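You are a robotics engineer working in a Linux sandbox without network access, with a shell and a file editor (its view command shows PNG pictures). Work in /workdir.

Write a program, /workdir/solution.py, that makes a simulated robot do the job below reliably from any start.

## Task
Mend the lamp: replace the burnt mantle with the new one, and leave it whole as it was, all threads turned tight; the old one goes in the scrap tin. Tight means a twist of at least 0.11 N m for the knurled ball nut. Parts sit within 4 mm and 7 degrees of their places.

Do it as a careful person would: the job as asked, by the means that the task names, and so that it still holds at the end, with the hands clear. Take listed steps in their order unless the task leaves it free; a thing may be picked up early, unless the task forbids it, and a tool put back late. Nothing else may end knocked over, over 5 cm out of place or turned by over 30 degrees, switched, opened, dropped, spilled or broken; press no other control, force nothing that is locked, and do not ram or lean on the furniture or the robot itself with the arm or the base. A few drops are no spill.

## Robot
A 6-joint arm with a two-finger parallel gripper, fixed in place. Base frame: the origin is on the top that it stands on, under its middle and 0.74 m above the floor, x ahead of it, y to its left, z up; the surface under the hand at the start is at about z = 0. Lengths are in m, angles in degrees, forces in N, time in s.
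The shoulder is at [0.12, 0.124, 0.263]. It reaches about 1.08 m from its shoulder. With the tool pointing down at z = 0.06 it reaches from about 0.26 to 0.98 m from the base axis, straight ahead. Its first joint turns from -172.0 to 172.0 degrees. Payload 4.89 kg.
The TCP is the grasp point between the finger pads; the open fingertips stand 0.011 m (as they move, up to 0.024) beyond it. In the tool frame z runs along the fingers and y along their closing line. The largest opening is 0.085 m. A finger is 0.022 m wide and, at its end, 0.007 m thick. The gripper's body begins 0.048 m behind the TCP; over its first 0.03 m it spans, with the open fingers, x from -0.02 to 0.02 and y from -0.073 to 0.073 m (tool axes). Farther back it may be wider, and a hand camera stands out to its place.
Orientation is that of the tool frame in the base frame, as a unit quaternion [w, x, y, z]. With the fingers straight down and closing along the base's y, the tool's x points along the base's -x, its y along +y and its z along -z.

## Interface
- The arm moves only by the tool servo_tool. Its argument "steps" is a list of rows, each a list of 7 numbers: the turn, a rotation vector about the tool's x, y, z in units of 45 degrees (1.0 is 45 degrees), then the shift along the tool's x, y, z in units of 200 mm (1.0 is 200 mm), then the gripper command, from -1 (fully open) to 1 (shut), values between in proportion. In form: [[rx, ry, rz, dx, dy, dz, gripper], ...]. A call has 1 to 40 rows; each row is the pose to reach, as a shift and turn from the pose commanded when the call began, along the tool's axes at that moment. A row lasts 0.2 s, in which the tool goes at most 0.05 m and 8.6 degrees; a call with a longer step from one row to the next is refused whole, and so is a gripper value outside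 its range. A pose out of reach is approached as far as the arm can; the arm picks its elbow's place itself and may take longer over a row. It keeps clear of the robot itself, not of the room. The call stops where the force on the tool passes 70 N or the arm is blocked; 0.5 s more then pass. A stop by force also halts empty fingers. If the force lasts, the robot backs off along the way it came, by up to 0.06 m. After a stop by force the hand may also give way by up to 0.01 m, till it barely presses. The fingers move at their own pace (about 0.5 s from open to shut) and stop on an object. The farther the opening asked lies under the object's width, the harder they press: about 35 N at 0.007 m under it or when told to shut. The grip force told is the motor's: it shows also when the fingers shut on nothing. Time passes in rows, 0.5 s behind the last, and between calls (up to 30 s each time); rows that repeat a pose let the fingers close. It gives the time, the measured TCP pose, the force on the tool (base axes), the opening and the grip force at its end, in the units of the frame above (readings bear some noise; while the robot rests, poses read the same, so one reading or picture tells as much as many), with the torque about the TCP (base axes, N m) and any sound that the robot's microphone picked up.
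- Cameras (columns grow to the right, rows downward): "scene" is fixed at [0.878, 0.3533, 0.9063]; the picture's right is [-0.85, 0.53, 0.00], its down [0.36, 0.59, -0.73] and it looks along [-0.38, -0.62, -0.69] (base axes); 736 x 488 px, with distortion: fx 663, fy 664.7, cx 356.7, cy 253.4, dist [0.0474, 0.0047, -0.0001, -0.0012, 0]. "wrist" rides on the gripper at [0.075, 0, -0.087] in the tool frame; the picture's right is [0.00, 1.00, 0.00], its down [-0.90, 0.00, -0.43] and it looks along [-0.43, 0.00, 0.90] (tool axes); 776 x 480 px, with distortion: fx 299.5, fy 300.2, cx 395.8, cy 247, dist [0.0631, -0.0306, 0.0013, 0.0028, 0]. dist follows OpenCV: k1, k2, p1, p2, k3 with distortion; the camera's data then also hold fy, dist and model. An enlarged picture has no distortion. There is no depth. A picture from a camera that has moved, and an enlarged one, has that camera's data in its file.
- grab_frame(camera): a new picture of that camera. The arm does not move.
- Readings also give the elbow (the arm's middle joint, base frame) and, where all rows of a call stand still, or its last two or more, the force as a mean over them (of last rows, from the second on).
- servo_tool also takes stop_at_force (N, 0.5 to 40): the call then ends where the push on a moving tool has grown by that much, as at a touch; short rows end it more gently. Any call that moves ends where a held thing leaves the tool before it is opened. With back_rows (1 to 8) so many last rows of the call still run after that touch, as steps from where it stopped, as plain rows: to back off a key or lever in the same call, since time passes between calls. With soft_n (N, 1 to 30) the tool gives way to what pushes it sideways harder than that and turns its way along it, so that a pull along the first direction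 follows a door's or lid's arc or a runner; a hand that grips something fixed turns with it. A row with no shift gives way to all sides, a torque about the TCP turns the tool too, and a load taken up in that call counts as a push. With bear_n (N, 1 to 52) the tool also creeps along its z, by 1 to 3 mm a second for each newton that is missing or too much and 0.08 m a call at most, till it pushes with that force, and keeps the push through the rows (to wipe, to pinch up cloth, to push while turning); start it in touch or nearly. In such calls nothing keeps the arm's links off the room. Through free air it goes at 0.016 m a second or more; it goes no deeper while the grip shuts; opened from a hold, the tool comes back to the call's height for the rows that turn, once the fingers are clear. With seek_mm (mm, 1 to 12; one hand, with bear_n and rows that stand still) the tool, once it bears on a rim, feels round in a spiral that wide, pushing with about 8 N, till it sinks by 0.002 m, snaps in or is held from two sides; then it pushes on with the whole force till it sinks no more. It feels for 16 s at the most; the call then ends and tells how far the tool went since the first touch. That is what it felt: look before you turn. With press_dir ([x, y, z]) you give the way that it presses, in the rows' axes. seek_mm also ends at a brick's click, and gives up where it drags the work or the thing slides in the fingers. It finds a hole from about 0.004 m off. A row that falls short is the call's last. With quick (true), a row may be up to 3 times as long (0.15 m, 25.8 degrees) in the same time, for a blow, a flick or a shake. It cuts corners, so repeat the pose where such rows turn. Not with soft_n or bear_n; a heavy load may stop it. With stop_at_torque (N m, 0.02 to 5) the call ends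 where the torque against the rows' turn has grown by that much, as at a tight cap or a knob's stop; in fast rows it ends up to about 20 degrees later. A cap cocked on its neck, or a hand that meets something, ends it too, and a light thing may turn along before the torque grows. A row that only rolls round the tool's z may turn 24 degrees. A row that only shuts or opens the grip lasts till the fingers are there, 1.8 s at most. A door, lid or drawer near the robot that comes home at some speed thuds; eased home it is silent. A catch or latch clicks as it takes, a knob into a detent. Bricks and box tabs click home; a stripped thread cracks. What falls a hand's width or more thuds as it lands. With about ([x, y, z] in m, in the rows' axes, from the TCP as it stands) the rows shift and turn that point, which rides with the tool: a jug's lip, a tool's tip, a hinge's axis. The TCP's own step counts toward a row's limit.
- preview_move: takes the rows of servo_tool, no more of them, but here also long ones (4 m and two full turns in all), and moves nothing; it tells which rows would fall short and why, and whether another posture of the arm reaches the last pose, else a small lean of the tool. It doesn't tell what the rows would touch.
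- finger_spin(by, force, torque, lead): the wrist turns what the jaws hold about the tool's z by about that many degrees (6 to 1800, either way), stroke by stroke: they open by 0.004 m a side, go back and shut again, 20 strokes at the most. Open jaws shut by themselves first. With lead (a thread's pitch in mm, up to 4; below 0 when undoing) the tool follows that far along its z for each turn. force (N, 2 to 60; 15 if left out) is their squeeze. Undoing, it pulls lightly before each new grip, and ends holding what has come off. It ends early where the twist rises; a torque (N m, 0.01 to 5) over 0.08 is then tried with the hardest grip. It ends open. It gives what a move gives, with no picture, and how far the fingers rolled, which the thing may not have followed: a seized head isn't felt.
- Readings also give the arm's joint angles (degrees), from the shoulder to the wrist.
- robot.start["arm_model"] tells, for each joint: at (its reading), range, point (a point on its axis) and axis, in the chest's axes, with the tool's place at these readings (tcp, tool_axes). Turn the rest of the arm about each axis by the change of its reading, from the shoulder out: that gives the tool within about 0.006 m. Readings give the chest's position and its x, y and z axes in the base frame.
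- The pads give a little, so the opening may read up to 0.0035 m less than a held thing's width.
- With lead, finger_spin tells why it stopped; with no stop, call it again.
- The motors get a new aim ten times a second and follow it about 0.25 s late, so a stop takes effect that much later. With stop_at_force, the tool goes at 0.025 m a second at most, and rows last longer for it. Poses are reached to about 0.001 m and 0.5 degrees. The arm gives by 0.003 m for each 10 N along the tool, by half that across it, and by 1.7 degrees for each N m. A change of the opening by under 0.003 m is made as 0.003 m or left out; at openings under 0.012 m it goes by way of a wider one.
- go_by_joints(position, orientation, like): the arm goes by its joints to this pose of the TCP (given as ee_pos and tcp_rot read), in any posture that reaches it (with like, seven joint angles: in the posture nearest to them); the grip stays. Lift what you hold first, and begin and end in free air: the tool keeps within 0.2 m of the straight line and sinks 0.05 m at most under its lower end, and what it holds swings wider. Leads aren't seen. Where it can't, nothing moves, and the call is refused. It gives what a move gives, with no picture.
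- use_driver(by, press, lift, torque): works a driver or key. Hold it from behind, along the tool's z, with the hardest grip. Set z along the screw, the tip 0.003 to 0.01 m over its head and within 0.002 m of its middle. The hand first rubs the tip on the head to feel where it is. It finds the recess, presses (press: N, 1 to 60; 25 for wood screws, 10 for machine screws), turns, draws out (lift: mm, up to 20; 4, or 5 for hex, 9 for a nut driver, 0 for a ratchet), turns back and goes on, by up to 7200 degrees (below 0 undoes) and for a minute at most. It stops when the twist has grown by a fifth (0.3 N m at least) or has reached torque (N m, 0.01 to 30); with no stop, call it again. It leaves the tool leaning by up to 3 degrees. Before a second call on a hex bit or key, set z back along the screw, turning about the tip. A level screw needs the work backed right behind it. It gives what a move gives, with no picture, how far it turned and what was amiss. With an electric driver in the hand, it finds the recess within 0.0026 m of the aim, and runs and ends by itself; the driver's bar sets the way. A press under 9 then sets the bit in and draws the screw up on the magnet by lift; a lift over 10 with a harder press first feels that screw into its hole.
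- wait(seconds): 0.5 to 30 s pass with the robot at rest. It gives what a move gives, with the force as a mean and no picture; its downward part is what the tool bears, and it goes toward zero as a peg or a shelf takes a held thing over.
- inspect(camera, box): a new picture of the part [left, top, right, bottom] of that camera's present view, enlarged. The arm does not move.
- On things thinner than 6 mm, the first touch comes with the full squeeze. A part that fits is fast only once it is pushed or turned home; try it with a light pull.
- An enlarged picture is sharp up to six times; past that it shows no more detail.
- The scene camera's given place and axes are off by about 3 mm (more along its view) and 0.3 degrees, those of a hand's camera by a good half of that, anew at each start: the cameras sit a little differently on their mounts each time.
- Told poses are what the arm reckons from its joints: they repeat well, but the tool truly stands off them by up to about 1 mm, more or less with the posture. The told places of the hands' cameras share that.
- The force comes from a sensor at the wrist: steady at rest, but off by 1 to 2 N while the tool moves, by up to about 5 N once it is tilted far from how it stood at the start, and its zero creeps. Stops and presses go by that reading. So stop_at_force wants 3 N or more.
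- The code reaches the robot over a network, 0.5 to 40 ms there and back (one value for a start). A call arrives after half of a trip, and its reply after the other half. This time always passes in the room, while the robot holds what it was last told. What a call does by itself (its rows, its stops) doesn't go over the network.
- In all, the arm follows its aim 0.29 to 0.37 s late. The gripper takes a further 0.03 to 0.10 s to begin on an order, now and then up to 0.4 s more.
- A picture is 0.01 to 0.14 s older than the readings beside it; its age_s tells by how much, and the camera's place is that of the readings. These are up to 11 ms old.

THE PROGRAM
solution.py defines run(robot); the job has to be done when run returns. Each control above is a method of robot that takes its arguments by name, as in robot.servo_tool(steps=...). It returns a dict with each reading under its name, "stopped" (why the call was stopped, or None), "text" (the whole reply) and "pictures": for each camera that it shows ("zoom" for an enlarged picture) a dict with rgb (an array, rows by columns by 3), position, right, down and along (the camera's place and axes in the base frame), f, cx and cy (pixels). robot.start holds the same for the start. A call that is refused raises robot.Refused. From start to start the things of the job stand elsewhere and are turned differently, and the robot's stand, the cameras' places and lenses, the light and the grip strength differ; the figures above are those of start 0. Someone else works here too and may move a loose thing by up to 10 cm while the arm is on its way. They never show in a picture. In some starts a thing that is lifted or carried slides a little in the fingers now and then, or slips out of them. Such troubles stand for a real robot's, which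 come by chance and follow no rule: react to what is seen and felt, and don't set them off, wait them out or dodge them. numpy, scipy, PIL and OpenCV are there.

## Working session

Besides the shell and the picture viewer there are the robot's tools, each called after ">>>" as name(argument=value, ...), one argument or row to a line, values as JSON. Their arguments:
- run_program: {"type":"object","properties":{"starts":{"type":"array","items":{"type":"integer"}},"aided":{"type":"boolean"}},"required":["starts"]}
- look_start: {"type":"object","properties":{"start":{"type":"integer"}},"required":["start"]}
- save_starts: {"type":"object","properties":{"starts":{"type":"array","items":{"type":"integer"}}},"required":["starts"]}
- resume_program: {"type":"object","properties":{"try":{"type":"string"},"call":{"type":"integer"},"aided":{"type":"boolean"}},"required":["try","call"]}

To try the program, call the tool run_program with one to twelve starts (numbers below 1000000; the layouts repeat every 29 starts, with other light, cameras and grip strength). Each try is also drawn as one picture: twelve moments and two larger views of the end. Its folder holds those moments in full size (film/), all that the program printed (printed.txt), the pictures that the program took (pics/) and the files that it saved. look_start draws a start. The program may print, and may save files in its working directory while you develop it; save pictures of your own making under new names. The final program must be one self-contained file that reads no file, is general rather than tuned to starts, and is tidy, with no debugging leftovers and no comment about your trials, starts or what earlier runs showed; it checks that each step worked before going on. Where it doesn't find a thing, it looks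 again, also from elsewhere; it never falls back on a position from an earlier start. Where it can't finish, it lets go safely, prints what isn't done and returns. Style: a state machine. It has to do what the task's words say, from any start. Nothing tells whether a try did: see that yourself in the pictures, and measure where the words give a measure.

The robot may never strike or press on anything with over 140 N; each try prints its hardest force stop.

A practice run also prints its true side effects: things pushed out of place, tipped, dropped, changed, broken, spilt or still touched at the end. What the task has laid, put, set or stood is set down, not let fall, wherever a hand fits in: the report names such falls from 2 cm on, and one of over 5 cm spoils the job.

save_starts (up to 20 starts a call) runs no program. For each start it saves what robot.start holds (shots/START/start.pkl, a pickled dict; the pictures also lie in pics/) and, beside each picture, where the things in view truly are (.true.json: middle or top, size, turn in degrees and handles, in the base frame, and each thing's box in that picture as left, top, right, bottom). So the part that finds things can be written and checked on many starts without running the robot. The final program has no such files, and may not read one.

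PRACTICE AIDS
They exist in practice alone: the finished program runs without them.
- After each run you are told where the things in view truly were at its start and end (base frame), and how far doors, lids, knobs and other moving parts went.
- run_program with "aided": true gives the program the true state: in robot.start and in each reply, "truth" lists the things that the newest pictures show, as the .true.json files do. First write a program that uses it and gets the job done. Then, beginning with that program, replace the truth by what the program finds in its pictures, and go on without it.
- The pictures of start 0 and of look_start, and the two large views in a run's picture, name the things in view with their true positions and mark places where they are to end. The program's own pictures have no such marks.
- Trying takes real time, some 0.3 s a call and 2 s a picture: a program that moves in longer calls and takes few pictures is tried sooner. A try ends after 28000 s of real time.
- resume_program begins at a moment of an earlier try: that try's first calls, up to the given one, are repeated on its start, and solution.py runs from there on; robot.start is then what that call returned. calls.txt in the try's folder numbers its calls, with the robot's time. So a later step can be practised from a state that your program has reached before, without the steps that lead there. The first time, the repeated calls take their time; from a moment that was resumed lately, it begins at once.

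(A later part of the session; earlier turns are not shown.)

```bash
cd /workdir && cat src/4_table.py src/5_arm.py
```

```text
class Table:
    """What the views show of the table round the lamp: its bare top and what stands on it."""

    CELL = 0.01
    LEVELS = UP * np.arange(0.02, 0.29, 0.03)[:, None]

    def __init__(self, lamp):
        self.seeds = lamp + RING * 0.15
        self.cells = grid_round(lamp, 0.6, self.CELL)
        self.seen, self.wood, self.top, self.taken = np.zeros((4, *self.cells.shape[:2]), bool)
        self.air = np.zeros((*self.seen.shape, len(self.LEVELS)), bool)

    def add(self, view):
        wood = ndimage.binary_opening(view.colours.wood, np.ones((5, 5)))
        pixels = view.project(self.cells)
        seen = view.sees(pixels)
        self.seen |= seen
        self.wood |= seen & view.pick(wood, pixels)
        self.top |= seen & view.pick(self.top_in(view, wood), pixels)
        self.taken[seen] = ~view.pick(wood, pixels)[seen]
        pixels = view.project(self.cells[..., None, :] + self.LEVELS)
        self.air |= view.sees(pixels) & view.pick(wood, pixels)

    def top_in(self, view, wood):
        """The wood that joins the lamp's surroundings with no edge between, unlike the floor."""
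        shade = cv2.GaussianBlur(np.log(view.colours.light), (0, 0), 1.0)
        plain = wood & (np.hypot(*np.gradient(shade)) < 0.02)
        regions, _ = ndimage.label(ndimage.binary_opening(plain, np.ones((9, 9))))
        pixels = view.project(self.seeds)
        votes = np.bincount(view.pick(regions, pixels)[view.sees(pixels)], minlength=1)
        votes[0] = 0
        return np.isin(regions, np.flatnonzero(votes >= 6))

    def forbid(self, place):
        self.top &= apart(self.cells, place) > 0.03

    def is_amid(self, place, radius):
        """Whether the table's top shows round this place."""
        ring = np.abs(apart(self.cells, place) - radius) < self.CELL
        return ring.any() and self.top[ring].mean() > 0.4

    def room(self):
        """For each cell, the distance to the table's edge or the nearest thing, of old or of late."""
        top = ndimage.binary_closing(self.top, np.ones((2, 2)))
        return tuple(ndimage.distance_transform_edt(free) * self.CELL for free in (top, top & ~self.taken))

    def clutter(self, known):
        """Points that may lie in tall things other than the known ones (pairs of foot and radius)."""
        covered = self.seen & ~self.wood
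        for foot, radius in known:
            covered &= apart(self.cells, foot) > radius + 0.04
        covered = ndimage.binary_opening(covered, np.ones((4, 4)))
        near = ndimage.binary_dilation(covered, iterations=2)
        return (self.cells[..., None, :] + self.LEVELS)[near[..., None] & ~self.air]


# ---------------------------------------------------------------- moving

SHOULDER = np.array([0.06, 0.0, 0.263])
UPPER_ARM, FOREARM = 0.425, 0.392
HAND_BALLS = np.array([(0, 0.015, -0.005, 0.018), (0, -0.015, -0.005, 0.018), (0, 0.04, -0.055, 0.03),
                       (0, -0.04, -0.055, 0.03), (0.08, 0, -0.102, 0.032), (0, 0, -0.11, 0.055),
                       (0, 0, -0.17, 0.045), (0, 0, -0.242, 0.06)])
OVER_ALL = 0.285    # nothing on the table stands higher
LOOK_HEIGHT = 0.31
SURVEY_HEIGHT = 0.46
OWN_STAND = (np.zeros(3), 0.23)     # the robot keeps clear of this by itself


def between(start, end, share):
    """A place on the way from start to end that leads round the shoulder."""
    first, last = angle_of(start - SHOULDER), angle_of(end - SHOULDER)
    span = apart(start, SHOULDER) * (1 - share) + apart(end, SHOULDER) * share
    place = SHOULDER + bearing(first + share * wrap(last - first)) * span
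    return at_height(place, start[2] * (1 - share) + end[2] * share)


class Posture:
    """The arm for tool poses at some places: balls round its links, its roll joint, its reach."""

    def __init__(self, places, heading, tilt):
        axes, places = tool_axes(heading, tilt), np.atleast_2d(places)
        hand = places[:, None] + HAND_BALLS[:, :3] @ axes.T
        wrist = hand[:, -1]
        out, span = wrist - SHOULDER, apart(wrist, SHOULDER)
        swing = np.arctan2(out[:, 1], out[:, 0]) - np.arcsin(np.minimum(0.134 / span, 1))
        left = np.column_stack([-np.sin(swing), np.cos(swing), np.zeros_like(swing)])
        back = np.cross(left, axes[:, 2])
        back /= np.linalg.norm(back, axis=1, keepdims=True)
        knuckle = wrist + 0.1 * back
        end = knuckle - 0.127 * left
        stretch = np.linalg.norm(end - SHOULDER, axis=1, keepdims=True)
        along = (end - SHOULDER) / stretch
        run = (UPPER_ARM ** 2 - FOREARM ** 2 + stretch ** 2) / (2 * stretch)
        rise = np.sqrt(np.maximum(UPPER_ARM ** 2 - run ** 2, 0))
        elbow = SHOULDER + run * along + rise * np.cross(along, left)
        links = [knuckle, (knuckle + end) / 2] + [end + (elbow - end) * k / 6 for k in range(6)]
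        self.centres = np.concatenate([hand, np.stack(links, axis=1)], axis=1)
        self.radii = np.append(HAND_BALLS[:, 3], [0.06] * 3 + [0.05] * 5)
        self.roll = np.degrees(np.arctan2(np.cross(back, axes[:, 0]) @ axes[:, 2], back @ axes[:, 0]))
        self.sound = (span > 0.28) & (stretch[:, 0] < 0.805) & (np.abs(self.roll) < 168)


class Hold:
    """Where a part sits in the fingers, in the tool's axes."""

    def __init__(self, part, arm, foot):
        self.part, self.seen = part, False
        self.offset = arm.axes.T @ (foot - arm.place)
        self.offset[1] = -part.grip[1]
        self.axes = arm.axes.T @ facing(arm.heading)

    def outline(self, tcp, tool):
        rings = np.concatenate(self.part.outlines)
        points = np.concatenate([RING[::3] * radius + UP * z for radius, z in rings])
        return tcp + (self.offset + points @ self.axes.T) @ tool.T

    def watch(self, view):
        """Measure the hold in a view, first as it was, then as if it had slid."""
        foot, axes = view.tcp + view.tool @ self.offset, view.tool @ self.axes
        outlines = self.part.outlines
        match = fit(view, outlines, foot, axes, 0.0015, (0.001, 0.0003, 0.0003))
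        if match.support < 0.75 or apart(match.place, foot) > 0.0012:
            slid = [fit(view, outlines, foot, axes, reach, (0.003, 0.0005, 0.004), (0.5, 5))
                    for reach in (0.003, 0.008)]
            match = best_match(view, self.part, slid)
        self.seen = match is not None
        if self.seen:
            self.offset = view.tool.T @ (match.place - view.tcp)
            self.axes = view.tool.T @ match.axes
        if self.part is not GLOBE:
            view.hide(self.outline(view.tcp, view.tool), margin=6)

    @property
    def upright_tilt(self):
        """The hand's tilt at which the part stands upright."""
        return float(np.degrees(np.arctan2(-self.axes[0, 2], -self.axes[2, 2])))


class Arm:
    """The robot's controls in the base frame; the tool's turn is given as heading and tilt."""

    def __init__(self, robot):
        self.robot, self.reading = robot, robot.start
        self.opening = robot.start["width"]
        self.mount = np.zeros(6)
        self.hold = None
        self.bumps = []     # places and headings at which something was in the hand's way

    @property
    def place(self):
        return np.array(self.reading["ee_pos"], float)

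    @property
    def axes(self):
        return Rotation.from_quat(np.roll(self.reading["tcp_rot"], -1)).as_matrix()

    @property
    def heading(self):
        return wrap(angle_of(self.axes[:, 1]) - 90.0)

    @property
    def tilt(self):
        return float(np.degrees(np.arcsin(self.axes[:, 2] @ bearing(self.heading))))

    @property
    def roll_joint(self):
        return self.reading["joint angles"][-1]

    @property
    def travel_height(self):
        hang = -(self.axes @ self.hold.offset)[2] if self.hold else 0.0
        return max(OVER_ALL + hang, LOOK_HEIGHT)

    def steps(self, rows):
        jaws = float(np.clip(1 - 2 * self.opening / 0.085, -1, 1))
        return [[*(np.array(row) / [45, 45, 45, 0.2, 0.2, 0.2]).tolist(), jaws] for row in rows]

    def row_to(self, place, heading, tilt):
        spin = Rotation.from_matrix(self.axes.T @ tool_axes(heading, tilt)).as_rotvec(degrees=True)
        return np.concatenate([spin, self.axes.T @ (place - self.place)])

    def swing_to(self, place, heading, tilt):
        """The change of heading, the short way or the long, that keeps the roll joint in its range."""
        swing = wrap(heading - self.heading)
        return swing + 360 * round((self.roll_joint - swing - Posture(place, heading, tilt).roll[0]) / 360)

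    def reaches(self, place, heading, tilt):
        """Whether the arm can come down on this pose."""
        rows = np.array([self.row_to(at_height(place, z), heading, tilt) for z in (LOOK_HEIGHT, place[2])])
        swing = self.swing_to(place, heading, tilt)
        if abs(swing) > 90 and swing * rows[0, 2] > 0:
            rows[:, :3] *= 1 - 360 / np.linalg.norm(rows[0, :3])
        return "fall short" not in self.robot.preview_move(steps=self.steps(rows))["text"]

    def servo(self, rows, **guard):
        """Run rows of a turn and a shift in the tool's axes; tells whether the guard stopped them."""
        self.reading = self.robot.servo_tool(steps=self.steps(rows), **guard)
        stop = self.reading["stopped"]
        if self.hold and not self.grips(self.hold.part):
            raise Setback("it left the fingers")
        if stop and (not guard or "blocked" in stop):
            raise Setback(f"the arm was stopped: {stop}")
        return bool(stop)

    def rest(self, rows=2):
        self.servo([np.zeros(6)] * rows)

    def move(self, place, heading=None, tilt=None, step=0.04, force=None):
        """Go to a pose; with force, stop at a touch and tell whether there was one."""
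        start, first_heading, first_tilt = self.place, self.heading, self.tilt
        heading = first_heading if heading is None else heading
        tilt = first_tilt if tilt is None else tilt
        swing = self.swing_to(place, heading, tilt)
        turning = np.hypot(swing, tilt - first_tilt)
        count = int(np.ceil(max(np.linalg.norm(place - start) / step, turning / 8, 1)))
        calls = int(np.ceil(count / (20 if turning > 160 else 39)))
        for shares in np.array_split(np.arange(1, count + 1) / count, calls):
            rows = [self.row_to(between(start, place, share), first_heading + share * swing,
                                first_tilt + share * (tilt - first_tilt)) for share in shares]
            if self.servo(rows + rows[-1:], **({"stop_at_force": force} if force else {})):
                return True
        if np.linalg.norm(self.place - place) > 0.006:
            raise Setback("the arm fell short of its aim")
        return False

    def rise(self, height=None):
        height = self.travel_height if height is None else height
        if self.place[2] < height - 0.003:
            self.move(at_height(self.place, height), step=0.03)

    def go(self, place, heading, tilt=0.0):
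        """Cross to a place over all that stands about, and come down on it feeling the way."""
        turning = np.hypot(wrap(heading - self.heading), tilt - self.tilt)
        if turning > 10 or apart(place, self.place) > 0.09:
            self.rise()
        level = max(place[2], min(self.place[2], self.travel_height))
        self.move(at_height(place, level), heading, tilt)
        if level > place[2] + 0.002 and self.move(place, heading, tilt, step=0.015, force=6):
            self.bumps.append((place, heading))
            raise Setback("something is in the hand's way")
        self.move(place, heading, tilt)

    def roll(self, degrees, sink=0.0, pace=23.0, **guard):
        """Turn about the tool's axis, clockwise from above; tells whether the guard stopped it."""
        count = max(int(np.ceil(abs(degrees) / pace)), 1)
        return self.servo([np.array([0, 0, degrees, 0, 0, sink]) * k / count
                           for k in range(1, count + 1)], **guard)

    def set_jaws(self, opening):
        if opening != self.opening:
            self.opening = opening
            self.rest()

    def grips(self, part):
        return abs(self.reading["width"] - part.width) < 0.0038 and self.reading["grip_force"] > 2

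    def grasp(self, part):
        self.set_jaws(part.squeeze)
        if part.squeeze and self.reading["grip_force"] < 12:
            self.set_jaws(part.squeeze - 0.003)
        if not self.grips(part):
            self.set_jaws(part.opening)
            raise Setback(f"the jaws did not close on the {part.name}")

    def release(self, part):
        self.hold = None
        self.set_jaws(part.opening)

    def feel(self, name, count):
        """The mean of several readings of the force or the torque, at rest."""
        values = []
        for _ in range(count):
            self.rest(1)
            values.append(self.reading[name])
        return np.mean(values, axis=0)

    def aim(self, point, height, heading, tilt=0.0):
        """Go to this height so that the camera sees point past the fingers' load, as far as in reach."""
        roll = Posture(point, heading, tilt).roll[0]
        heading += roll - np.clip(roll, -160, 160)
        above = np.radians(15 + 230 * (self.hold.part.radius if self.hold else 0.0))
        axes = tool_axes(heading, tilt)
        ray, camera = axes @ CAMERA_AXES @ [0, -np.sin(above), np.cos(above)], axes @ CAMERA_PLACE
        place = point - camera - ray * (point[2] - height - camera[2]) / ray[2]
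        shifts = np.array(sorted(np.arange(-0.4, 0.4, 0.01), key=abs))[:, None]
        places = place + shifts * bearing(angle_of(place - SHOULDER))
        high = places + UP * max(self.travel_height - height, 0.0)
        sound = Posture(places, heading, tilt).sound & Posture(high, heading, tilt).sound
        self.go(places[np.argmax(sound)], heading, tilt)

    def look(self, points=None):
        """A view from the hand camera: the whole of it, or enlarged on these points and the load."""
        if points is None:
            picture = self.robot.grab_frame(camera="wrist")["pictures"]["wrist"]
        else:
            if self.hold:
                points = np.concatenate([points, self.hold.outline(self.place, self.axes)])
            picture = self.robot.inspect(camera="wrist", box=self.box_round(points))["pictures"]["zoom"]
        view = View(picture, self.place, self.reading["width"], self.mount)
        if self.hold:
            self.hold.watch(view)
        return view

    def box_round(self, points):
        lens = self.robot.start["pictures"]["wrist"]
        whole = np.array(lens["rgb"].shape[1::-1])
        local = ((points - self.place) @ self.axes - CAMERA_PLACE) @ CAMERA_AXES
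        pixels = local[:, :2] / local[:, 2:] * lens["f"] + [lens["cx"], lens["cy"]]
        low, high = pixels.min(axis=0) - 12, pixels.max(axis=0) + 12
        size = whole * np.clip(((high - low) / whole).max(), 0.2, 0.9)
        corner = np.clip((low + high - size) / 2, 0, whole - size)
        return [int(value) for value in (*corner, *(corner + size))]
```

```bash
cd /workdir && cat src/6_job.py
```

```text
# ---------------------------------------------------------------- the job

class Site(Enum):
    TABLE = "set aside"
    TIN = "put in the scrap tin"
    LAMP = "fitted to the lamp"


class State(Enum):
    FIND_LAMP = auto()
    SURVEY = auto()
    LOCATE = auto()
    UNSCREW = auto()
    PICK = auto()
    PARK = auto()
    DISCARD = auto()
    SEAT = auto()
    SCREW = auto()
    NEXT_ORDER = auto()
    RECOVER = auto()
    GIVE_UP = auto()
    WITHDRAW = auto()
    END = auto()


ORDERS = ((NUT, Site.TABLE), (COVER, Site.TABLE), (HOOD, Site.TABLE), (GLOBE, Site.TABLE),
          (BURNT, Site.TIN), (NEW, Site.LAMP),
          (GLOBE, Site.LAMP), (HOOD, Site.LAMP), (COVER, Site.LAMP), (NUT, Site.LAMP))
STATES_PER_ORDER = 30
STROKE = 320.0
TIGHT = 0.15    # N m; leaves a margin over the twist asked for
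POKES = [np.zeros(3)] + [bearing(a) * r for r in (1.0, 2.0) for a in (0, 180, 60, 240, 120, 300)]


class Job:
    """The state machine: each State is a method of the same name that returns the next State."""

    def __init__(self, robot):
        self.robot, self.arm = robot, Arm(robot)
        self.orders = list(ORDERS)
        self.states_left = STATES_PER_ORDER
        self.views = []
        self.table = None
        self.lamp = None        # foot of the lamp's axis
        self.peg = None         # from there to the burnt mantle's peg
        self.places = {}        # feet of the things that are off the lamp
        self.turned = dict.fromkeys((COVER, HOOD, GLOBE), 0.0)
        self.foot = None        # of the present part, as last seen
        self.tight = False

    def run(self):
        state = State.FIND_LAMP
        while state is not State.END:
            self.states_left -= 1
            if self.states_left == 0:
                state = State.GIVE_UP
            try:
                state = getattr(self, state.name.lower())()
            except (Setback, self.robot.Refused) as setback:
                print(f"{state.name}, {self.part.name}: {setback}")
                self.note_loss()
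                state = {State.GIVE_UP: State.WITHDRAW, State.WITHDRAW: State.END}.get(state, State.RECOVER)
        for part, site in self.orders:
            print(f"Not done: the {part.name} is not {site.value}.")
        if not self.orders:
            print("The lamp is mended and the burnt mantle is in the scrap tin.")

    @property
    def part(self):
        return (self.orders or ORDERS[-1:])[0][0]

    @property
    def goal(self):
        return self.orders[0][1]

    # -- states

    def find_lamp(self):
        """Find the lamp roughly, in the first pictures or else in a sweep over the arm's reach."""
        if not self.views:
            start = self.robot.start
            self.views = [View(start["pictures"]["scene"]),
                          View(start["pictures"]["wrist"], start["ee_pos"], start["width"])]
        else:
            azimuth = 45.0 * ((len(self.views) - 1) % 3 - 1)
            self.views.append(self.overview(bearing(azimuth) * 0.65, azimuth))
        places = grid_round(np.zeros(3), 1.0, 0.01)
        scores = sum(lamp_likeness(view, places) for view in self.views)
        if scores.max() < 0.6:
            return State.FIND_LAMP
        self.lamp = peaks(places, scores, 1, 0.1)[0]
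        return State.SURVEY

    def survey(self):
        """View the lamp and the table from opposite sides; that also calibrates the camera."""
        arm = self.arm
        arm.mount, sightings = np.zeros(6), []
        first = angle_of(self.lamp) + np.copysign(90, wrap(arm.heading - angle_of(self.lamp)))
        for heading, close in ((first, False), (first, True), (first + 180, True), (first + 180, False)):
            view = self.lamp_view(heading) if close else self.overview(self.lamp + UP * 0.15, heading)
            place = spot(view, CLOSED_LAMP, self.lamp, 0.13, rough=True)
            if place is None or (sightings and apart(place, self.lamp) > 0.012):
                raise Setback("the lamp is not where it seemed to be")
            self.lamp = place
            sightings.append((view, place))
        loose = (0.01, 0.01, 0.004)
        groups = [[(view, fit(view, (rings + [0, part.seat],), place, reach=0.002, shift=loose))
                   for view, place in sightings]
                  for part in (HOOD, COVER, NUT) for rings in part.outlines[:1]]
        arm.mount = calibrate(groups)
        self.lamp = np.mean([spot(view, CLOSED_LAMP, place, 0.01) for view, place in sightings[1:3]], axis=0)
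        self.views += [sightings[0][0], sightings[3][0]]
        self.table = Table(self.lamp)
        for view in self.views:
            self.table.add(view)
        for thing in (NEW, TIN):
            self.places[thing] = self.search(thing)
        self.states_left = STATES_PER_ORDER
        return State.LOCATE

    def locate(self):
        """See where the present part is, and choose what it needs."""
        part = self.part
        looks = [self.see_on_table, self.see_on_lamp]
        for look in looks if part in self.places else looks[::-1]:
            self.foot = look(part)
            if self.foot is not None:
                break
        else:
            raise Setback("it is nowhere to be seen")
        if look == self.see_on_table:
            self.places[part], self.tight = self.foot, False
            return State.NEXT_ORDER if self.goal is Site.TABLE else State.PICK
        self.places.pop(part, None)
        seated = self.goal is Site.LAMP and abs(self.foot[2] - part.seat) < 0.0025
        if part is not NUT:
            return State.NEXT_ORDER if seated else State.PICK
        if self.goal is Site.LAMP and not self.tight:
            return State.SCREW
        return State.NEXT_ORDER if seated else State.UNSCREW

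    def unscrew(self):
        """Undo the nut stroke by stroke, till it follows a light pull."""
        arm, foot, lead = self.arm, self.foot, PITCH * STROKE / 360
        self.tight = False
        for _ in range(10):
            self.take_nut(foot, STROKE / 2)
            arm.roll(-STROKE, -lead)
            foot = foot + UP * lead
            hold = Hold(NUT, arm, foot)
            if foot[2] > NUT.entry - 2.5 * PITCH and self.comes_free():
                arm.hold = hold
                return State.PARK
        raise Setback("it does not come off")

    def pick(self):
        """Grip the part and lift it clear of what guides it."""
        arm, part, foot = self.arm, self.part, self.foot
        heading = self.stance(part, foot, arm.heading)
        arm.set_jaws(part.opening)
        arm.go(part.grip_place(foot, heading), heading, part.tilt)
        arm.grasp(part)
        arm.hold, start = Hold(part, arm, foot), arm.place
        self.note_turn(part, -heading)
        lift = 0.01 if part in self.places else part.entry - part.seat + 0.01
        if arm.move(start + UP * lift, step=0.003, force=8):
            arm.move(start, step=0.003, force=8)
            self.let_go()
            raise Setback("it sticks")
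        arm.rise()
        return {Site.TABLE: State.PARK, Site.TIN: State.DISCARD, Site.LAMP: State.SEAT}[self.goal]

    def park(self):
        """Stand the held part on a free patch of the table."""
        part = self.arm.hold.part
        foot, heading = self.parking_place(part)
        try:
            self.set_down(foot, heading)
        except Setback:
            self.table.forbid(foot)
            raise
        self.places[part] = foot
        view = self.overview(foot, heading)
        self.table.add(view)
        there = spot(view, part, foot, 0.01, rough=True) is not None
        return State.NEXT_ORDER if there and self.goal is Site.TABLE else State.LOCATE

    def discard(self):
        """Stand the burnt mantle in the tin."""
        tin = self.see_on_table(TIN)
        if tin is None:
            raise Setback("the scrap tin is nowhere to be seen")
        self.places[TIN] = tin
        self.set_down(tin + UP * TIN_FLOOR, self.arm.heading)
        self.places[BURNT] = tin
        view = self.table_view(TIN, tin)
        patches = grid_round(tin + UP * 0.025, 0.03, 0.003)[..., None, :] + RING[::9] * 0.007
        return State.NEXT_ORDER if view.share("black", patches).max() > 0.9 else State.LOCATE

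    def seat(self):
        """Look at the lamp and the hold, and lower the part to its seat."""
        arm, part = self.arm, self.part
        self.places.pop(part, None)
        view = self.see_lamp()
        if part is NEW and not self.note_peg(view, PEG):
            raise Setback("the bare peg is not to be seen")
        heading, hold = self.lamp_heading(), arm.hold
        lean, aside = abs(hold.upright_tilt - part.tilt), np.linalg.norm(hold.offset[:2])
        if not (hold.seen or part is GLOBE) or lean > 6 or (part is NUT and (lean > 4 or aside > 0.0015)):
            raise Setback("it has slid too far in the fingers")
        tilt = 0.0 if part is NUT else hold.upright_tilt
        self.lower_in(self.lamp + (self.peg if part is NEW else 0), heading, tilt)
        if part is NUT:
            return State.SCREW
        self.let_go()
        return State.LOCATE

    def screw(self):
        """Run the nut down stroke by stroke and turn it tight."""
        arm, lead = self.arm, PITCH * STROKE / 360
        foot = at_height(self.lamp, (arm.place + arm.axes @ arm.hold.offset if arm.hold else self.foot)[2])
        for _ in range(9):
            hold = arm.hold
            if not hold:
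                self.take_nut(foot, -STROKE / 2)
            pace = 9.0 if hold or foot[2] < NUT.seat + 2 * PITCH else 18.0
            before = arm.roll_joint
            stopped = arm.roll(STROKE, lead + (0.0005 if hold else 0.0), pace, stop_at_torque=0.07)
            foot[2] = max(foot[2] - PITCH * (arm.roll_joint - before) / 360, NUT.seat)
            if hold and self.comes_free():
                raise Setback("the thread did not take")
            arm.hold = None
            if stopped and foot[2] < NUT.seat + 2.5 * PITCH and self.tighten(foot):
                self.tight = True
                arm.release(NUT)
                arm.rise()
                return State.LOCATE
        raise Setback("it does not come tight")

    def next_order(self):
        part, site = self.orders.pop(0)
        print(f"The {part.name} is {site.value}.")
        self.states_left = STATES_PER_ORDER
        return State.LOCATE if self.orders else State.WITHDRAW

    def recover(self):
        """Get the hand clear; a part that it still holds is stood on the table to be taken anew."""
        arm = self.arm
        if not arm.hold:
            arm.set_jaws(max(arm.opening, self.part.opening))
        arm.rise()
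        if self.table is None or TIN not in self.places:
            return State.FIND_LAMP
        return State.PARK if arm.hold else State.LOCATE

    def give_up(self):
        if self.arm.hold:
            self.set_down(*self.parking_place(self.arm.hold.part))
        return State.WITHDRAW

    def withdraw(self):
        arm = self.arm
        if arm.hold:
            arm.move(at_height(arm.place, 0.02), step=0.003, force=4)
            self.let_go()
        arm.set_jaws(max(arm.opening, self.part.opening))
        arm.rise(0.38)
        return State.END

    # -- looking

    def overview(self, point, heading):
        self.arm.aim(point, SURVEY_HEIGHT, heading)
        return self.arm.look()

    def lamp_view(self, heading):
        arm = self.arm
        tilt = arm.hold.part.tilt if arm.hold else 0.0
        level = 0.19 if HOOD not in self.places and not (arm.hold and self.part is HOOD) else 0.14
        arm.aim(self.lamp + UP * level, arm.travel_height, heading, tilt)
        return arm.look(np.concatenate([self.lamp + RING * 0.078 + UP * z for z in (0.1, level)]
                                       + [self.lamp + RING * 0.015 + UP * 0.25]))

    def table_view(self, thing, foot):
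        arm, part = self.arm, self.part
        heading = self.stance(part, foot, arm.heading, thing)
        middle = foot + UP * thing.height * 0.7
        if thing is GLOBE:
            arm.aim(middle, LOOK_HEIGHT, heading)
        else:
            arm.aim(middle, thing.height + (0.11 if arm.hold else 0.075), heading, part.tilt)
        return arm.look(middle + RING * (thing.radius + 0.035))

    def sides(self, point):
        return [angle_of(point) + side for side in (90, -90, 10, 150)]

    def search(self, thing):
        """The rough place of the new mantle or the tin, with more views if those at hand don't show it."""
        for heading in self.sides(self.lamp):
            guesses = colour_guesses(self.views, thing, self.lamp, 0.55)
            for guess in guesses:
                if apart(guess, self.lamp) > 0.07 and self.table.is_amid(guess, thing.radius + 0.04):
                    return guess
            self.views.append(self.overview(self.lamp + bearing(heading) * 0.22, heading + 180))
            self.table.add(self.views[-1])
        raise Setback(f"the {thing.name} is nowhere to be seen")

    def see_on_table(self, thing):
        """The foot of a thing that stands on the table, from close by; None if it is not found."""
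        guess = at_height(self.places.get(thing, self.arm.place), 0.0)
        foot = self.see_closely(thing, guess) if thing in self.places else None
        for heading in self.sides(guess):
            if foot is not None:
                break
            view = self.overview(guess, heading)
            self.table.add(view)
            rough = spot(view, thing, guess, 0.2, rough=True)
            if rough is not None and apart(rough, self.lamp) > 0.06:
                foot = self.see_closely(thing, rough)
        return foot

    def see_closely(self, thing, guess):
        for _ in range(3):
            foot = spot(self.table_view(thing, guess), thing, guess, 0.03)
            if foot is None or apart(foot, guess) < 0.018:
                return foot
            guess = foot
        return None

    def see_lamp(self):
        """A close view of the lamp, which is looked for if it has been moved."""
        for heading in [None] + self.sides(self.lamp):
            if heading is not None and not self.note_lamp(self.overview(self.lamp + UP * 0.15, heading), 0.15):
                continue
            view = self.lamp_view(self.lamp_heading())
            if self.note_lamp(view, 0.025):
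                return view
        raise Setback("the lamp is nowhere to be seen")

    def note_lamp(self, view, span):
        for lamp in (CLOSED_LAMP, OPEN_LAMP):
            place = spot(view, lamp, self.lamp, span)
            if place is not None:
                tip = fit(view, ROD_TIP, place, reach=0.001)
                if tip.support > 0.8 and (NUT in self.places or self.arm.hold):
                    self.lamp = at_height(tip.place, 0.0)
                elif apart(place, self.lamp) > 0.0015:
                    self.lamp = place
                return True
        return False

    def note_peg(self, view, thing, z=0.0):
        """Find the peg that is bare or bears this thing; tells whether there is one."""
        feet = self.lamp + RING * PEG_OUT + UP * z
        shares = ndimage.uniform_filter1d(view.share(thing.colour, feet[:, None] + thing.core), 7, mode="wrap")
        match = best_match(view, thing, [fit(view, thing.outlines, feet[np.argmax(shares)], reach=0.002)])
        if match:
            self.peg = at_height(match.place - self.lamp, 0.0)
        return match is not None

    def see_on_lamp(self, part):
        """The foot of a part that is on the lamp, seated or not; None if it is not there."""
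        view = self.see_lamp()
        if part is BURNT:
            return self.lamp + self.peg + UP * part.seat if self.note_peg(view, part, part.seat) else None
        centre = self.lamp + (self.peg if part is NEW else 0)
        across = 0.0004 if part in (NUT, NEW) else 0.003
        matches = [fit(view, part.outlines, at_height(centre, z), reach=0.002, shift=(across, across, 0.003))
                   for z in np.linspace(part.seat, part.entry, 4)]
        match = best_match(view, part, matches)
        return match and match.place

    # -- planning

    def obstacles(self, without):
        """Points on all that stands about, but for these things."""
        things = dict(self.places)
        known = [OWN_STAND, (self.lamp, HOOD.radius), *((foot, thing.radius) for thing, foot in things.items())]
        points = [self.table.clutter(known)]
        if OPEN_LAMP not in without:
            points += [self.lamp + RING[::3] * radius + UP * z for radius, z in LAMP_BULK]
            things = {part: self.lamp + UP * part.seat for part in (GLOBE, HOOD, COVER, NUT)} | things
        for thing, foot in things.items():
            if thing not in without:
                points += [foot + RING[::3] * thing.radius + UP * z for z in np.arange(thing.height, 0, -0.03)]
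        return cKDTree(np.concatenate(points))

    @staticmethod
    def arm_room(part, feet, heading, obstacles):
        """The room left round the arm while it grips the part at these feet; -1 if it can't."""
        places = np.atleast_2d(part.grip_place(feet, heading))
        low = Posture(places, heading, part.tilt)
        high = Posture(places * [1, 1, 0] + UP * (OVER_ALL + part.grip[2]), heading, part.tilt)
        gaps = obstacles.query(low.centres, distance_upper_bound=0.14)[0] - low.radii
        return np.where(low.sound & high.sound, np.minimum(gaps.min(axis=1), 0.07), -1.0)

    def stance(self, part, foot, wanted, site=None):
        """The heading, near the wanted one, that leaves the arm most room at this foot."""
        on_lamp = apart(foot, self.lamp) < 0.04
        turns, cost = np.arange(-180, 180, 15), 0.00005
        if on_lamp and part in (BURNT, NEW):
            wanted, turns, cost = angle_of(self.lamp - foot), np.arange(-16, 17, 4), 0.0005
        obstacles = self.obstacles((part, site, OPEN_LAMP if on_lamp else None))
        headings = wanted + turns
        room = np.array([self.arm_room(part, foot, heading, obstacles)[0] for heading in headings])
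        bumps = sum(np.abs(wrap(headings - heading)) < 25
                    for place, heading in self.arm.bumps if apart(place, foot) < 0.06)
        for k in np.argsort(cost * np.abs(turns) + 0.03 * bumps - room):
            if room[k] > -0.04 and self.arm.reaches(part.grip_place(foot, headings[k]), headings[k], part.tilt):
                return headings[k]
        raise Setback("the arm has no room to get at it")

    def lamp_heading(self):
        """The hand's heading at the lamp: a held part is to go back the way round that it was."""
        arm, part = self.arm, self.part
        if not arm.hold:
            return arm.heading
        if part is NUT:
            return self.wound_heading(-STROKE / 2)
        foot = self.lamp + (self.peg if part is NEW else 0) + UP * part.seat
        return self.stance(part, foot, -self.turned.get(part, 0.0))

    def wound_heading(self, roll):
        return Posture(self.lamp + UP * 0.26, 0.0, 0.0).roll[0] - roll

    def parking_place(self, part):
        """A foot and heading near the lamp with free table round the part and room for the arm."""
        feet = self.table.cells[::2, ::2].reshape(-1, 3)
        ever, of_late = (room[::2, ::2].ravel() - part.radius for room in self.table.room())
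        others = {**self.places, CLOSED_LAMP: self.lamp}
        gap = np.min([apart(feet, foot) - thing.radius - part.radius
                      for thing, foot in others.items() if thing is not part], axis=0)
        merit = (np.minimum(gap, 0.1) + np.minimum(ever, 0.08) + np.minimum(of_late, 0.03)
                 - 0.25 * apart(feet, self.lamp) - 0.3 * np.maximum(apart(feet, [0, 0]) - 0.75, 0))
        merit[(ever < 0.025) | (gap < 0.035)] = -np.inf
        chosen = np.argsort(-merit)[:300]
        obstacles, turns = self.obstacles((part,)), np.arange(-180, 180, 30)
        scores = np.array([merit[chosen] - 0.0001 * abs(by)
                           + 2 * self.arm_room(part, feet[chosen], self.arm.heading + by, obstacles)
                           for by in turns])
        k, n = np.unravel_index(np.argmax(scores), scores.shape)
        if scores[k, n] < -1:
            raise Setback("there is no free place on the table")
        return feet[chosen[n]], self.arm.heading + turns[k]

    # -- handling

    def note_loss(self):
        """A part that has left the fingers is to be looked for beneath them."""
        arm = self.arm
        if arm.hold and not arm.grips(arm.hold.part):
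            part, foot = arm.hold.part, at_height(arm.place + arm.axes @ arm.hold.offset, 0.0)
            self.note_turn(part, arm.heading)
            self.places[part], arm.hold = foot, None
            if apart(foot, self.lamp) < 0.04:
                del self.places[part]

    def note_turn(self, part, degrees):
        if part in self.turned:
            self.turned[part] += degrees

    def let_go(self):
        arm, part = self.arm, self.arm.hold.part
        self.note_turn(part, arm.heading)
        arm.release(part)
        arm.rise(arm.place[2] + 0.07 if arm.place[2] < 0.12 else None)

    def set_down(self, foot, heading):
        """Lower the held part till it stands, and let go of it."""
        arm = self.arm
        tilt = arm.hold.upright_tilt
        place = foot - tool_axes(heading, tilt) @ arm.hold.offset
        arm.go(place + UP * 0.02, heading, tilt)
        if not arm.move(place - UP * 0.007, step=0.002, force=3):
            raise Setback("nothing bears it there")
        self.let_go()

    def lower_in(self, centre, heading, tilt):
        """Lower the held part over its rod or peg or into its tray, feeling round for the way."""
        arm, part = self.arm, self.arm.hold.part
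        seated = at_height(centre, part.seat) - tool_axes(heading, tilt) @ arm.hold.offset
        depth = part.entry - part.seat
        arm.go(seated + UP * (depth + 0.01), heading, tilt)
        for poke in POKES:
            place = seated + facing(heading) @ poke * (0.003 if part is GLOBE else 0.0015)
            arm.move(place + UP * (depth + 0.005), heading, tilt)
            free = arm.feel("contact_force", 2)
            for _ in range(4):
                touched = arm.move(place - UP * 0.004, step=0.001 if part is NUT else 0.0015, force=4)
                gap = arm.place[2] - seated[2]
                if not touched:
                    raise Setback("nothing bears it on the lamp")
                if gap < 0.002 or (part is NUT and gap < depth + 0.002):
                    return
                if gap > depth - 0.0005:
                    break
                push = (arm.feel("contact_force", 2) - free) * [1, 1, 0]
                place = place + push / max(np.linalg.norm(push), 1.0) * 0.0005
                arm.move(at_height(place, arm.place[2] + 0.0005))
            if gap < 0.4 * depth:
                return
            arm.move(at_height(place, seated[2] + depth + 0.005), step=0.005)
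        raise Setback("it does not go down to its seat")

    def take_nut(self, foot, roll):
        """Grip the nut on the lamp anew, with the roll joint wound to this angle."""
        arm, heading = self.arm, self.wound_heading(roll)
        arm.set_jaws(NUT.opening)
        place = NUT.grip_place(foot, heading)
        if apart(arm.place, place) < 0.005:
            arm.roll(roll - arm.roll_joint)
            arm.move(place, heading, 0.0)
        else:
            arm.go(place, heading)
        arm.grasp(NUT)

    def comes_free(self):
        return not self.arm.move(self.arm.place + UP * 0.005, step=0.0006, force=3)

    def tighten(self, foot):
        """Turn the nut on by small steps while bearing down on it; tells whether it came tight."""
        arm = self.arm
        self.take_nut(foot, 0.0)
        zero = arm.feel("torque", 5)[2]
        arm.roll(0.0, 0.0015)
        for _ in range(16):
            arm.roll(2.5)
            if arm.feel("torque", 2)[2] - zero > TIGHT and arm.feel("torque", 4)[2] - zero > TIGHT:
                return True
        return False


def run(robot):
    Job(robot).run()
```

```bash
cd /workdir && cat dbg.py mk.sh ed.py sh.sh pic.py tv.py t9.py t10.py mont.py; ls runs; nproc; free -g
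```

```text
# ---- development logging
import time as _t, traceback as _tb, pickle as _pk
_T0=_t.time(); _f=open('log.txt','w'); _truth={}; _N=[0]
np.set_printoptions(precision=1,suppress=True,linewidth=200)
def _log(*a): print(*a,file=_f,flush=True)
def _mm(v): return None if v is None else np.round(np.asarray(v,float)*1e3,1).tolist()
_names={'ball nut':'knurled ball nut','rain cover':'rain cover','hood':'lamp hood','globe':'glass globe','burnt mantle':'burnt mantle','new mantle':'new mantle','lamp':'camp lamp base','scrap tin':'scrap tin'}
def _tr(name):
    t=_truth.get(_names.get(name)); return t and ('T',t.get('centre'),t.get('yaw'),t.get('tilt'),t.get('foot_top_z'))
class _Robot:
    def __init__(s,r): s.r=r; s.start=r.start; s.Refused=r.Refused
    def __getattr__(s,n):
        def call(**kw):
            _N[0]+=1; o=getattr(s.r,n)(**kw); t=o.get('truth')
            if t:
                for x in (t.get('things',t) if isinstance(t,dict) else t): _truth[x['name']]=x
            if n=='servo_tool':
                ex=[l[:150] for l in o['text'].split('\n') if not l.startswith(('chest','elbow','time_s','ee_pos','tcp_rot','contact_force','torque','width','grip_force','joint','mean force','stops so','hardest'))]
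                _log('   #%d'%_N[0],'t',o['time_s'],'n',len(kw['steps']),{k:v for k,v in kw.items() if k!='steps'} or '',_mm(o['ee_pos']),'j6',o['joint angles'][6],'F',o['contact_force'],'Tz',o['torque'][2],'w',o['width'],o['grip_force'],*ex)
            elif n=='preview_move':
                if 'short' in o['text']: _log('  #%d'%_N[0],'preview',o['text'][:120])
            else: _log('  #%d'%_N[0],n,kw,'wall %.0f'%(_t.time()-_T0))
            return o
        return call
def _wrap(cls,name,show):
    f=getattr(cls,name)
    def g(s,*a,**k):
        r=f(s,*a,**k); show(s,r,*a); return r
    setattr(cls,name,g)
def _state(name):
    f=getattr(Job,name)
    def g(s):
        _log('==',name,s.part.name,'call',_N[0],'t',s.arm.reading['time_s'],'wall %.0f'%(_t.time()-_T0))
        try: return f(s)
        except Exception as e: _log('!! ',repr(e)); raise
    setattr(Job,name,g)
for _s in State:
    if _s is not State.END: _state(_s.name.lower())
_wrap(Job,'survey',lambda s,r:_log(' mount',_mm(s.arm.mount[:3]),np.round(np.degrees(s.arm.mount[3:]),2).tolist(),'lamp',_mm(s.lamp),_tr('lamp'),{k.name:_mm(v) for k,v in s.places.items()}))
_wrap(Job,'note_lamp',lambda s,r,*a:_log(' lamp',r,_mm(s.lamp),_tr('lamp')))
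_wrap(Job,'note_peg',lambda s,r,*a:_log(' peg',r,_mm(s.peg),None if s.peg is None else '%.1f deg'%angle_of(s.peg)))
_wrap(Job,'see_on_lamp',lambda s,r,p:_log(' on lamp',p.name,_mm(r),_tr(p.name)))
_wrap(Job,'see_on_table',lambda s,r,p:_log(' on table',p.name,_mm(r),_tr(p.name)))
_wrap(Job,'parking_place',lambda s,r,p:_log(' parking',p.name,_mm(r[0]),round(r[1]),'room %.3f'%s.arm_room(p,r[0],r[1],s.obstacles((p,)))[0]))
_wrap(Job,'stance',lambda s,r,p,f,w,site=None:_log(' stance',p.name,round(r),'wanted',round(w),'room %.3f'%s.arm_room(p,f,r,s.obstacles((p,site,OPEN_LAMP if apart(f,s.lamp)<0.04 else None)))[0]))
_wrap(Hold,'watch',lambda s,r,v:_log(' hold',s.part.name,s.seen,'off nominal',_mm(facing(angle_of(v.tool[:,1])-90).T@v.tool@s.offset+s.part.grip),'lean',np.round(np.degrees((facing(angle_of(v.tool[:,1])-90).T@v.tool@s.axes)[:2,2]),1).tolist(),'centre',_mm(v.tcp+v.tool@(s.offset+s.axes[:,2]*s.part.height/2)),_tr(s.part.name)))
_bm=best_match
def best_match(view,thing,matches,least=0.6):
    r=_bm(view,thing,matches,least); _log('  match',thing.name,[(round(float(m.support),2),round(float(view.share(thing.colour,m.place+thing.core@m.axes.T)),2)) for m in matches]); return r
_look=Arm.look; _poses=[]
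def _lk(s,points=None):
    h=s.hold and (s.hold.part.name,s.hold.offset.copy(),s.hold.axes.copy())
    v=_look(s,points); _poses.append(dict(call=_N[0],tcp=s.place,width=s.reading['width'],mount=s.mount,hold=h,truth=dict(_truth))); _pk.dump(_poses,open('poses.pkl','wb')); return v
Arm.look=_lk
def run(robot):
    try: Job(_Robot(robot)).run()
    except Exception: _log(_tb.format_exc()); print(_tb.format_exc()[-700:])
#!/bin/bash
cd /workdir; cat src/[0-9]_*.py > solution.py; [ "$1" = dbg ] && cat dbg.py >> solution.py; python -c "
import ast;ast.parse(open('/workdir/solution.py').read())" && wc -l solution.py
def sub(f,pairs):
    f='/workdir/src/'+f; s=open(f).read()
    for a,b in pairs:
        assert s.count(a)==1,(a,s.count(a))
        s=s.replace(a,b)
    open(f,'w').write(s)
#!/bin/bash
# sh.sh run 'start regex' nlines [width]
awk -v p="$2" -v n="$3" '$0~p&&!s{s=1} s&&k++<n' runs/$1/log.txt | sed 's/the force on the tool changed by as much as was asked.*/TOUCH/; s/; the commanded pose.*//; s/stop_at_//; s/{.camera.: .wrist.,\?//; s/out of reach, approached as far as the arm can/OOR/' | cut -c1-${4:-200}
import sys,pickle,glob,os
# pic.py run call... -> file names of the pictures taken at these calls
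def pic(run,call):
    P=pickle.load(open(f'/workdir/runs/{run}/poses.pkl','rb')); fs=sorted((f for f in glob.glob(f'/workdir/runs/{run}/pics/*.png') if not os.path.basename(f).startswith('000')),key=lambda f:int(os.path.basename(f).split('_')[0]))
    k=[p['call'] for p in P].index(call); return fs[k],P[k]
if __name__=='__main__':
    for a in sys.argv[1:]:
        r,c=a.split(':'); print(pic(r,int(c))[0].replace('/workdir/',''))
import os,glob,re,json,pickle,time
exec(''.join(open(f).read() for f in sorted(glob.glob('/workdir/src/[1-4]_*.py'))))
from util import load
from PIL import Image
np.set_printoptions(precision=2,suppress=True,linewidth=160)
def view_of(path,opening=0.085,mount=np.zeros(6)):
    c=load(path)
    if 'scene' in path: return View(c)
    A=np.stack([c['right'],c['down'],c['along']],1); R=A@CAMERA_AXES.T
    return View(c,c['position']-R@CAMERA_PLACE,opening,mount)
def truth(s):
    T={}
    for c in ['scene','wrist']:
        for t in json.load(open(f'/workdir/shots/{s%29}/pics/000_{c}.true.json'))['things']: T[t['name']]=np.array(t.get('centre',t.get('top')))*[1,1,0]
    return T
def draw(view,outs,m,im=None):
    im=np.clip(view.rgb,0,255).astype(np.uint8).copy() if im is None else im
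    cs,_=cv2.findContours(view.hidden,cv2.RETR_LIST,cv2.CHAIN_APPROX_NONE); cv2.drawContours(im,cs,-1,(0,0,255),1)
    if m is not None:
        p,n=trace_all(view,outs,m.place,m.axes,120)
        for u in view.project(m.place+p@m.axes.T): cv2.circle(im,(int(round(u[0])),int(round(u[1]))),1,(255,0,0),-1)
        for u in m.edges: cv2.circle(im,(int(round(u[0])),int(round(u[1]))),1,(0,255,0),-1)
    return im
def sheet(ims,cols,w,path='/tmp/m.png'):
    ims=[cv2.resize(i,(w,int(i.shape[0]*w/i.shape[1])),interpolation=cv2.INTER_AREA) for i in ims]; H=max(i.shape[0] for i in ims)
    o=np.zeros((H*((len(ims)+cols-1)//cols),w*cols,3),np.uint8)
    for k,i in enumerate(ims): o[k//cols*H:k//cols*H+i.shape[0],k%cols*w:k%cols*w+w]=i
    Image.fromarray(o).save(path)
def raised(part): return tuple(r+[0,part.seat] for r in part.outlines)
def poses(run,tag):
    return [np.array(eval(re.search(r' p (\[.*?\])',l).group(1))) for l in open(f'runs/{run}/printed.txt') if l.startswith(tag)]
def views9(s):
    run=f'009_start{s}'; z=sorted(glob.glob(f'runs/{run}/pics/*zoom.png'))[:2]; w=sorted(glob.glob(f'runs/{run}/pics/*wrist.png'))[1:3]
    return [View(load(f),p,0.085) for f,p in zip(w,poses(run,'survey'))],[View(load(f),p,0.085) for f,p in zip(z,poses(run,'calib'))]
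def offset0():
    d=pickle.load(open('shots/0/start.pkl','rb')); c=d['pictures']['wrist']
    A=np.stack([c['right'],c['down'],c['along']],1); R=A@CAMERA_AXES.T
    return np.array(c['position'])-R@CAMERA_PLACE-d['ee_pos']
def view0(path,opening,mount=np.zeros(6)):
    c=load('runs/'+path+'.png'); A=np.stack([c['right'],c['down'],c['along']],1); R=A@CAMERA_AXES.T
    return View(c,c['position']-R@CAMERA_PLACE-offset0(),opening,mount)
def refine(name,rings,items,sig=0.6,zsig=0.0004,rounds=4,show=None):
    # items: (view, foot guess); returns refined rings (mm)
    r0=np.array(rings,float); rings=r0.copy(); feet=[np.array(f,float) for v,f in items]; z0=[f[2] for f in feet]
    for it in range(rounds):
        obs=[]
        for k,(v,f) in enumerate(items):
            p,n=trace(v,rings/1e3,feet[k],np.eye(3),160); px=v.project(feet[k]+p)
            off,st=find_edges(v,px,n,max(2.5,v.pixels_per_m(feet[k]+UP*rings[-1,1]/1e3)*0.0012/(1+it)))
            ok=v.sees(px)&(st>1.5); obs.append((px[ok]+n[ok]*off[ok,None],n[ok]))
        th=np.radians(np.arange(0,360,2)); C=np.stack([np.cos(th),np.sin(th),0*th],1)
        def res(x):
            R=r0+x[:r0.size].reshape(-1,2); pts=np.concatenate([C*a+UP*b for a,b in R/1e3]); out=[x[:r0.size]/sig]
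            for k,(v,f) in enumerate(items):
                d=x[r0.size+3*k:][:3]; px=v.project(np.array(f)+d/1e3+pts); e,n=obs[k]
                s=np.sign(((e-px.mean(0))*n).sum(1))[:,None]*n
                out+= [((px@s.T).max(0)-(e*s).sum(1))*0.5,d/[2,2,zsig*1e3]]
            return np.concatenate(out)
        r=least_squares(res,np.zeros(r0.size+3*len(items)),loss='soft_l1',f_scale=0.7,diff_step=None,x_scale=1.0)
        rings=r0+r.x[:r0.size].reshape(-1,2); D=r.x[r0.size:].reshape(-1,3); feet=[np.array(f)+d/1e3 for (v,f),d in zip(items,D)]
    print(name,np.round(rings,1).tolist(),'rms %.2f'%(2*np.median(np.abs(r.fun))),np.round(D,1).tolist())
    if show is not None:
        for (v,f),q in zip(items,feet): show.append(draw(v,(rings/1e3,),fit(v,(rings/1e3,),q,reach=0.0005)))
    return rings
from tv import *
def rview(run,k,mount=None):
    P=pickle.load(open(f'runs/{run}/poses.pkl','rb')); fs=sorted(f for f in glob.glob(f'runs/{run}/pics/*.png') if not os.path.basename(f).startswith('000'))
    p=P[k]; return View(load(fs[k]),p['tcp'],p['width'],p['mount'] if mount is None else mount),p,fs[k]
if __name__=='__main__':
  for run,L in (('010_start0',[.568,-.301,0]),('010_start5',[.583,-.388,0])):
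    v,p,f=rview(run,1)
    for g in ring_guesses(v,CLOSED_LAMP,np.array(L),0.13)[:2]:
        for zs in (0.0003,0.004):
            m=fit(v,CLOSED_LAMP.outlines,g,reach=0.0012,shift=(.01,.01,zs)); print(f,zs,m.support,m.place*1e3)
from t9 import *
exec(''.join(open(f).read() for f in sorted(glob.glob('/workdir/src/[5-9]_*.py'))))
def job_of(run,L,upto=4):
    s=int(run.split('start')[1]); d=pickle.load(open(f'shots/{s%29}/start.pkl','rb'))
    class R: start=d
    j=Job(R); P=pickle.load(open(f'runs/{run}/poses.pkl','rb'))
    j.views=[View(load(f'runs/{run}/pics/000_scene.png')),View(load(f'runs/{run}/pics/000_wrist.png'),d['ee_pos'],d['width'])]
    for k in range(len(P)):
        v,p,f=rview(run,k,P[-1]['mount'])
        if 'wrist' in f and (k<upto): j.views.append(v)
    j.lamp=np.array(L); j.table=Table(j.lamp)
    for v in j.views: j.table.add(v)
    return j
if __name__=='__main__':
  ims=[]
  for run,L,f in (('010_start1',[.504,-.370,0],[.2,-.254,0]),('010_start12',[.606,-.187,0],[.611,-.308,0])):
    j=job_of(run,L,100); f=np.array(f); j.places[NEW]=f; j.places[TIN]=j.search(TIN); ob=j.obstacles((NEW,))
    for h in range(-180,180,30):
        p=Posture(NEW.grip_place(f,h),h,12); dd,ii=ob.query(p.centres[0]); g=dd-p.radii; k=np.argmin(g)
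        print(run,h,p.sound,'%.3f'%g[k],'ball',k,p.centres[0,k],'obst',ob.data[ii[k]])
    tb=j.table; im=np.zeros(tb.top.shape+(3,),np.uint8); im[tb.seen]=60; im[tb.wood]=(120,70,30); im[tb.top]=(220,190,140)
    for q in ob.data[np.argsort(ob.data[:,2])]:
        u=np.rint((q-tb.cells[0,0])/0.01).astype(int)
        if 0<=u[0]<im.shape[0] and 0<=u[1]<im.shape[1]: im[u[0],u[1]]=(int(q[2]*850),0,255-int(q[2]*850))
    u=np.rint((f-tb.cells[0,0])/0.01).astype(int); im[u[0],u[1]]=(0,255,0)
    ims.append(cv2.resize(im,None,fx=5,fy=5,interpolation=cv2.INTER_NEAREST)[::-1,::-1].copy())
  ims+=[cv2.cvtColor(cv2.imread(f'runs/{r}/pics/000_scene.png'),cv2.COLOR_BGR2RGB) for r in ('010_start1','010_start12')]
  sheet(ims,2,600)
import sys
from PIL import Image, ImageDraw
out=sys.argv[1]; cols=int(sys.argv[2]); w=int(sys.argv[3]); fs=sys.argv[4:]
ims=[Image.open(f).convert('RGB') for f in fs]
ims=[i.resize((w,int(i.size[1]*w/i.size[0])),Image.LANCZOS) for i in ims]
H=max(i.size[1] for i in ims)
o=Image.new('RGB',(w*cols,H*((len(ims)+cols-1)//cols)))
for k,i in enumerate(ims):
    ImageDraw.Draw(i).text((3,3),fs[k].replace('runs/','').replace('pics/',''),fill=(255,255,0))
    o.paste(i,((k%cols)*w,(k//cols)*H))
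o.save(out)
003_start0
004_start0
005_start0
006_start0
007_start0
008_start0
009_start1
009_start12
009_start14
009_start21
009_start25
009_start4
009_start5
009_start6
010_start0
010_start1
010_start12
010_start5
011_start1
012_start0
012_start1
012_start12
012_start14
012_start21
012_start22
012_start4
012_start5
2
               total        used        free      shared  buff/cache   available
Mem:               3           0           3           0           0           3
Swap:              0           0           0
```

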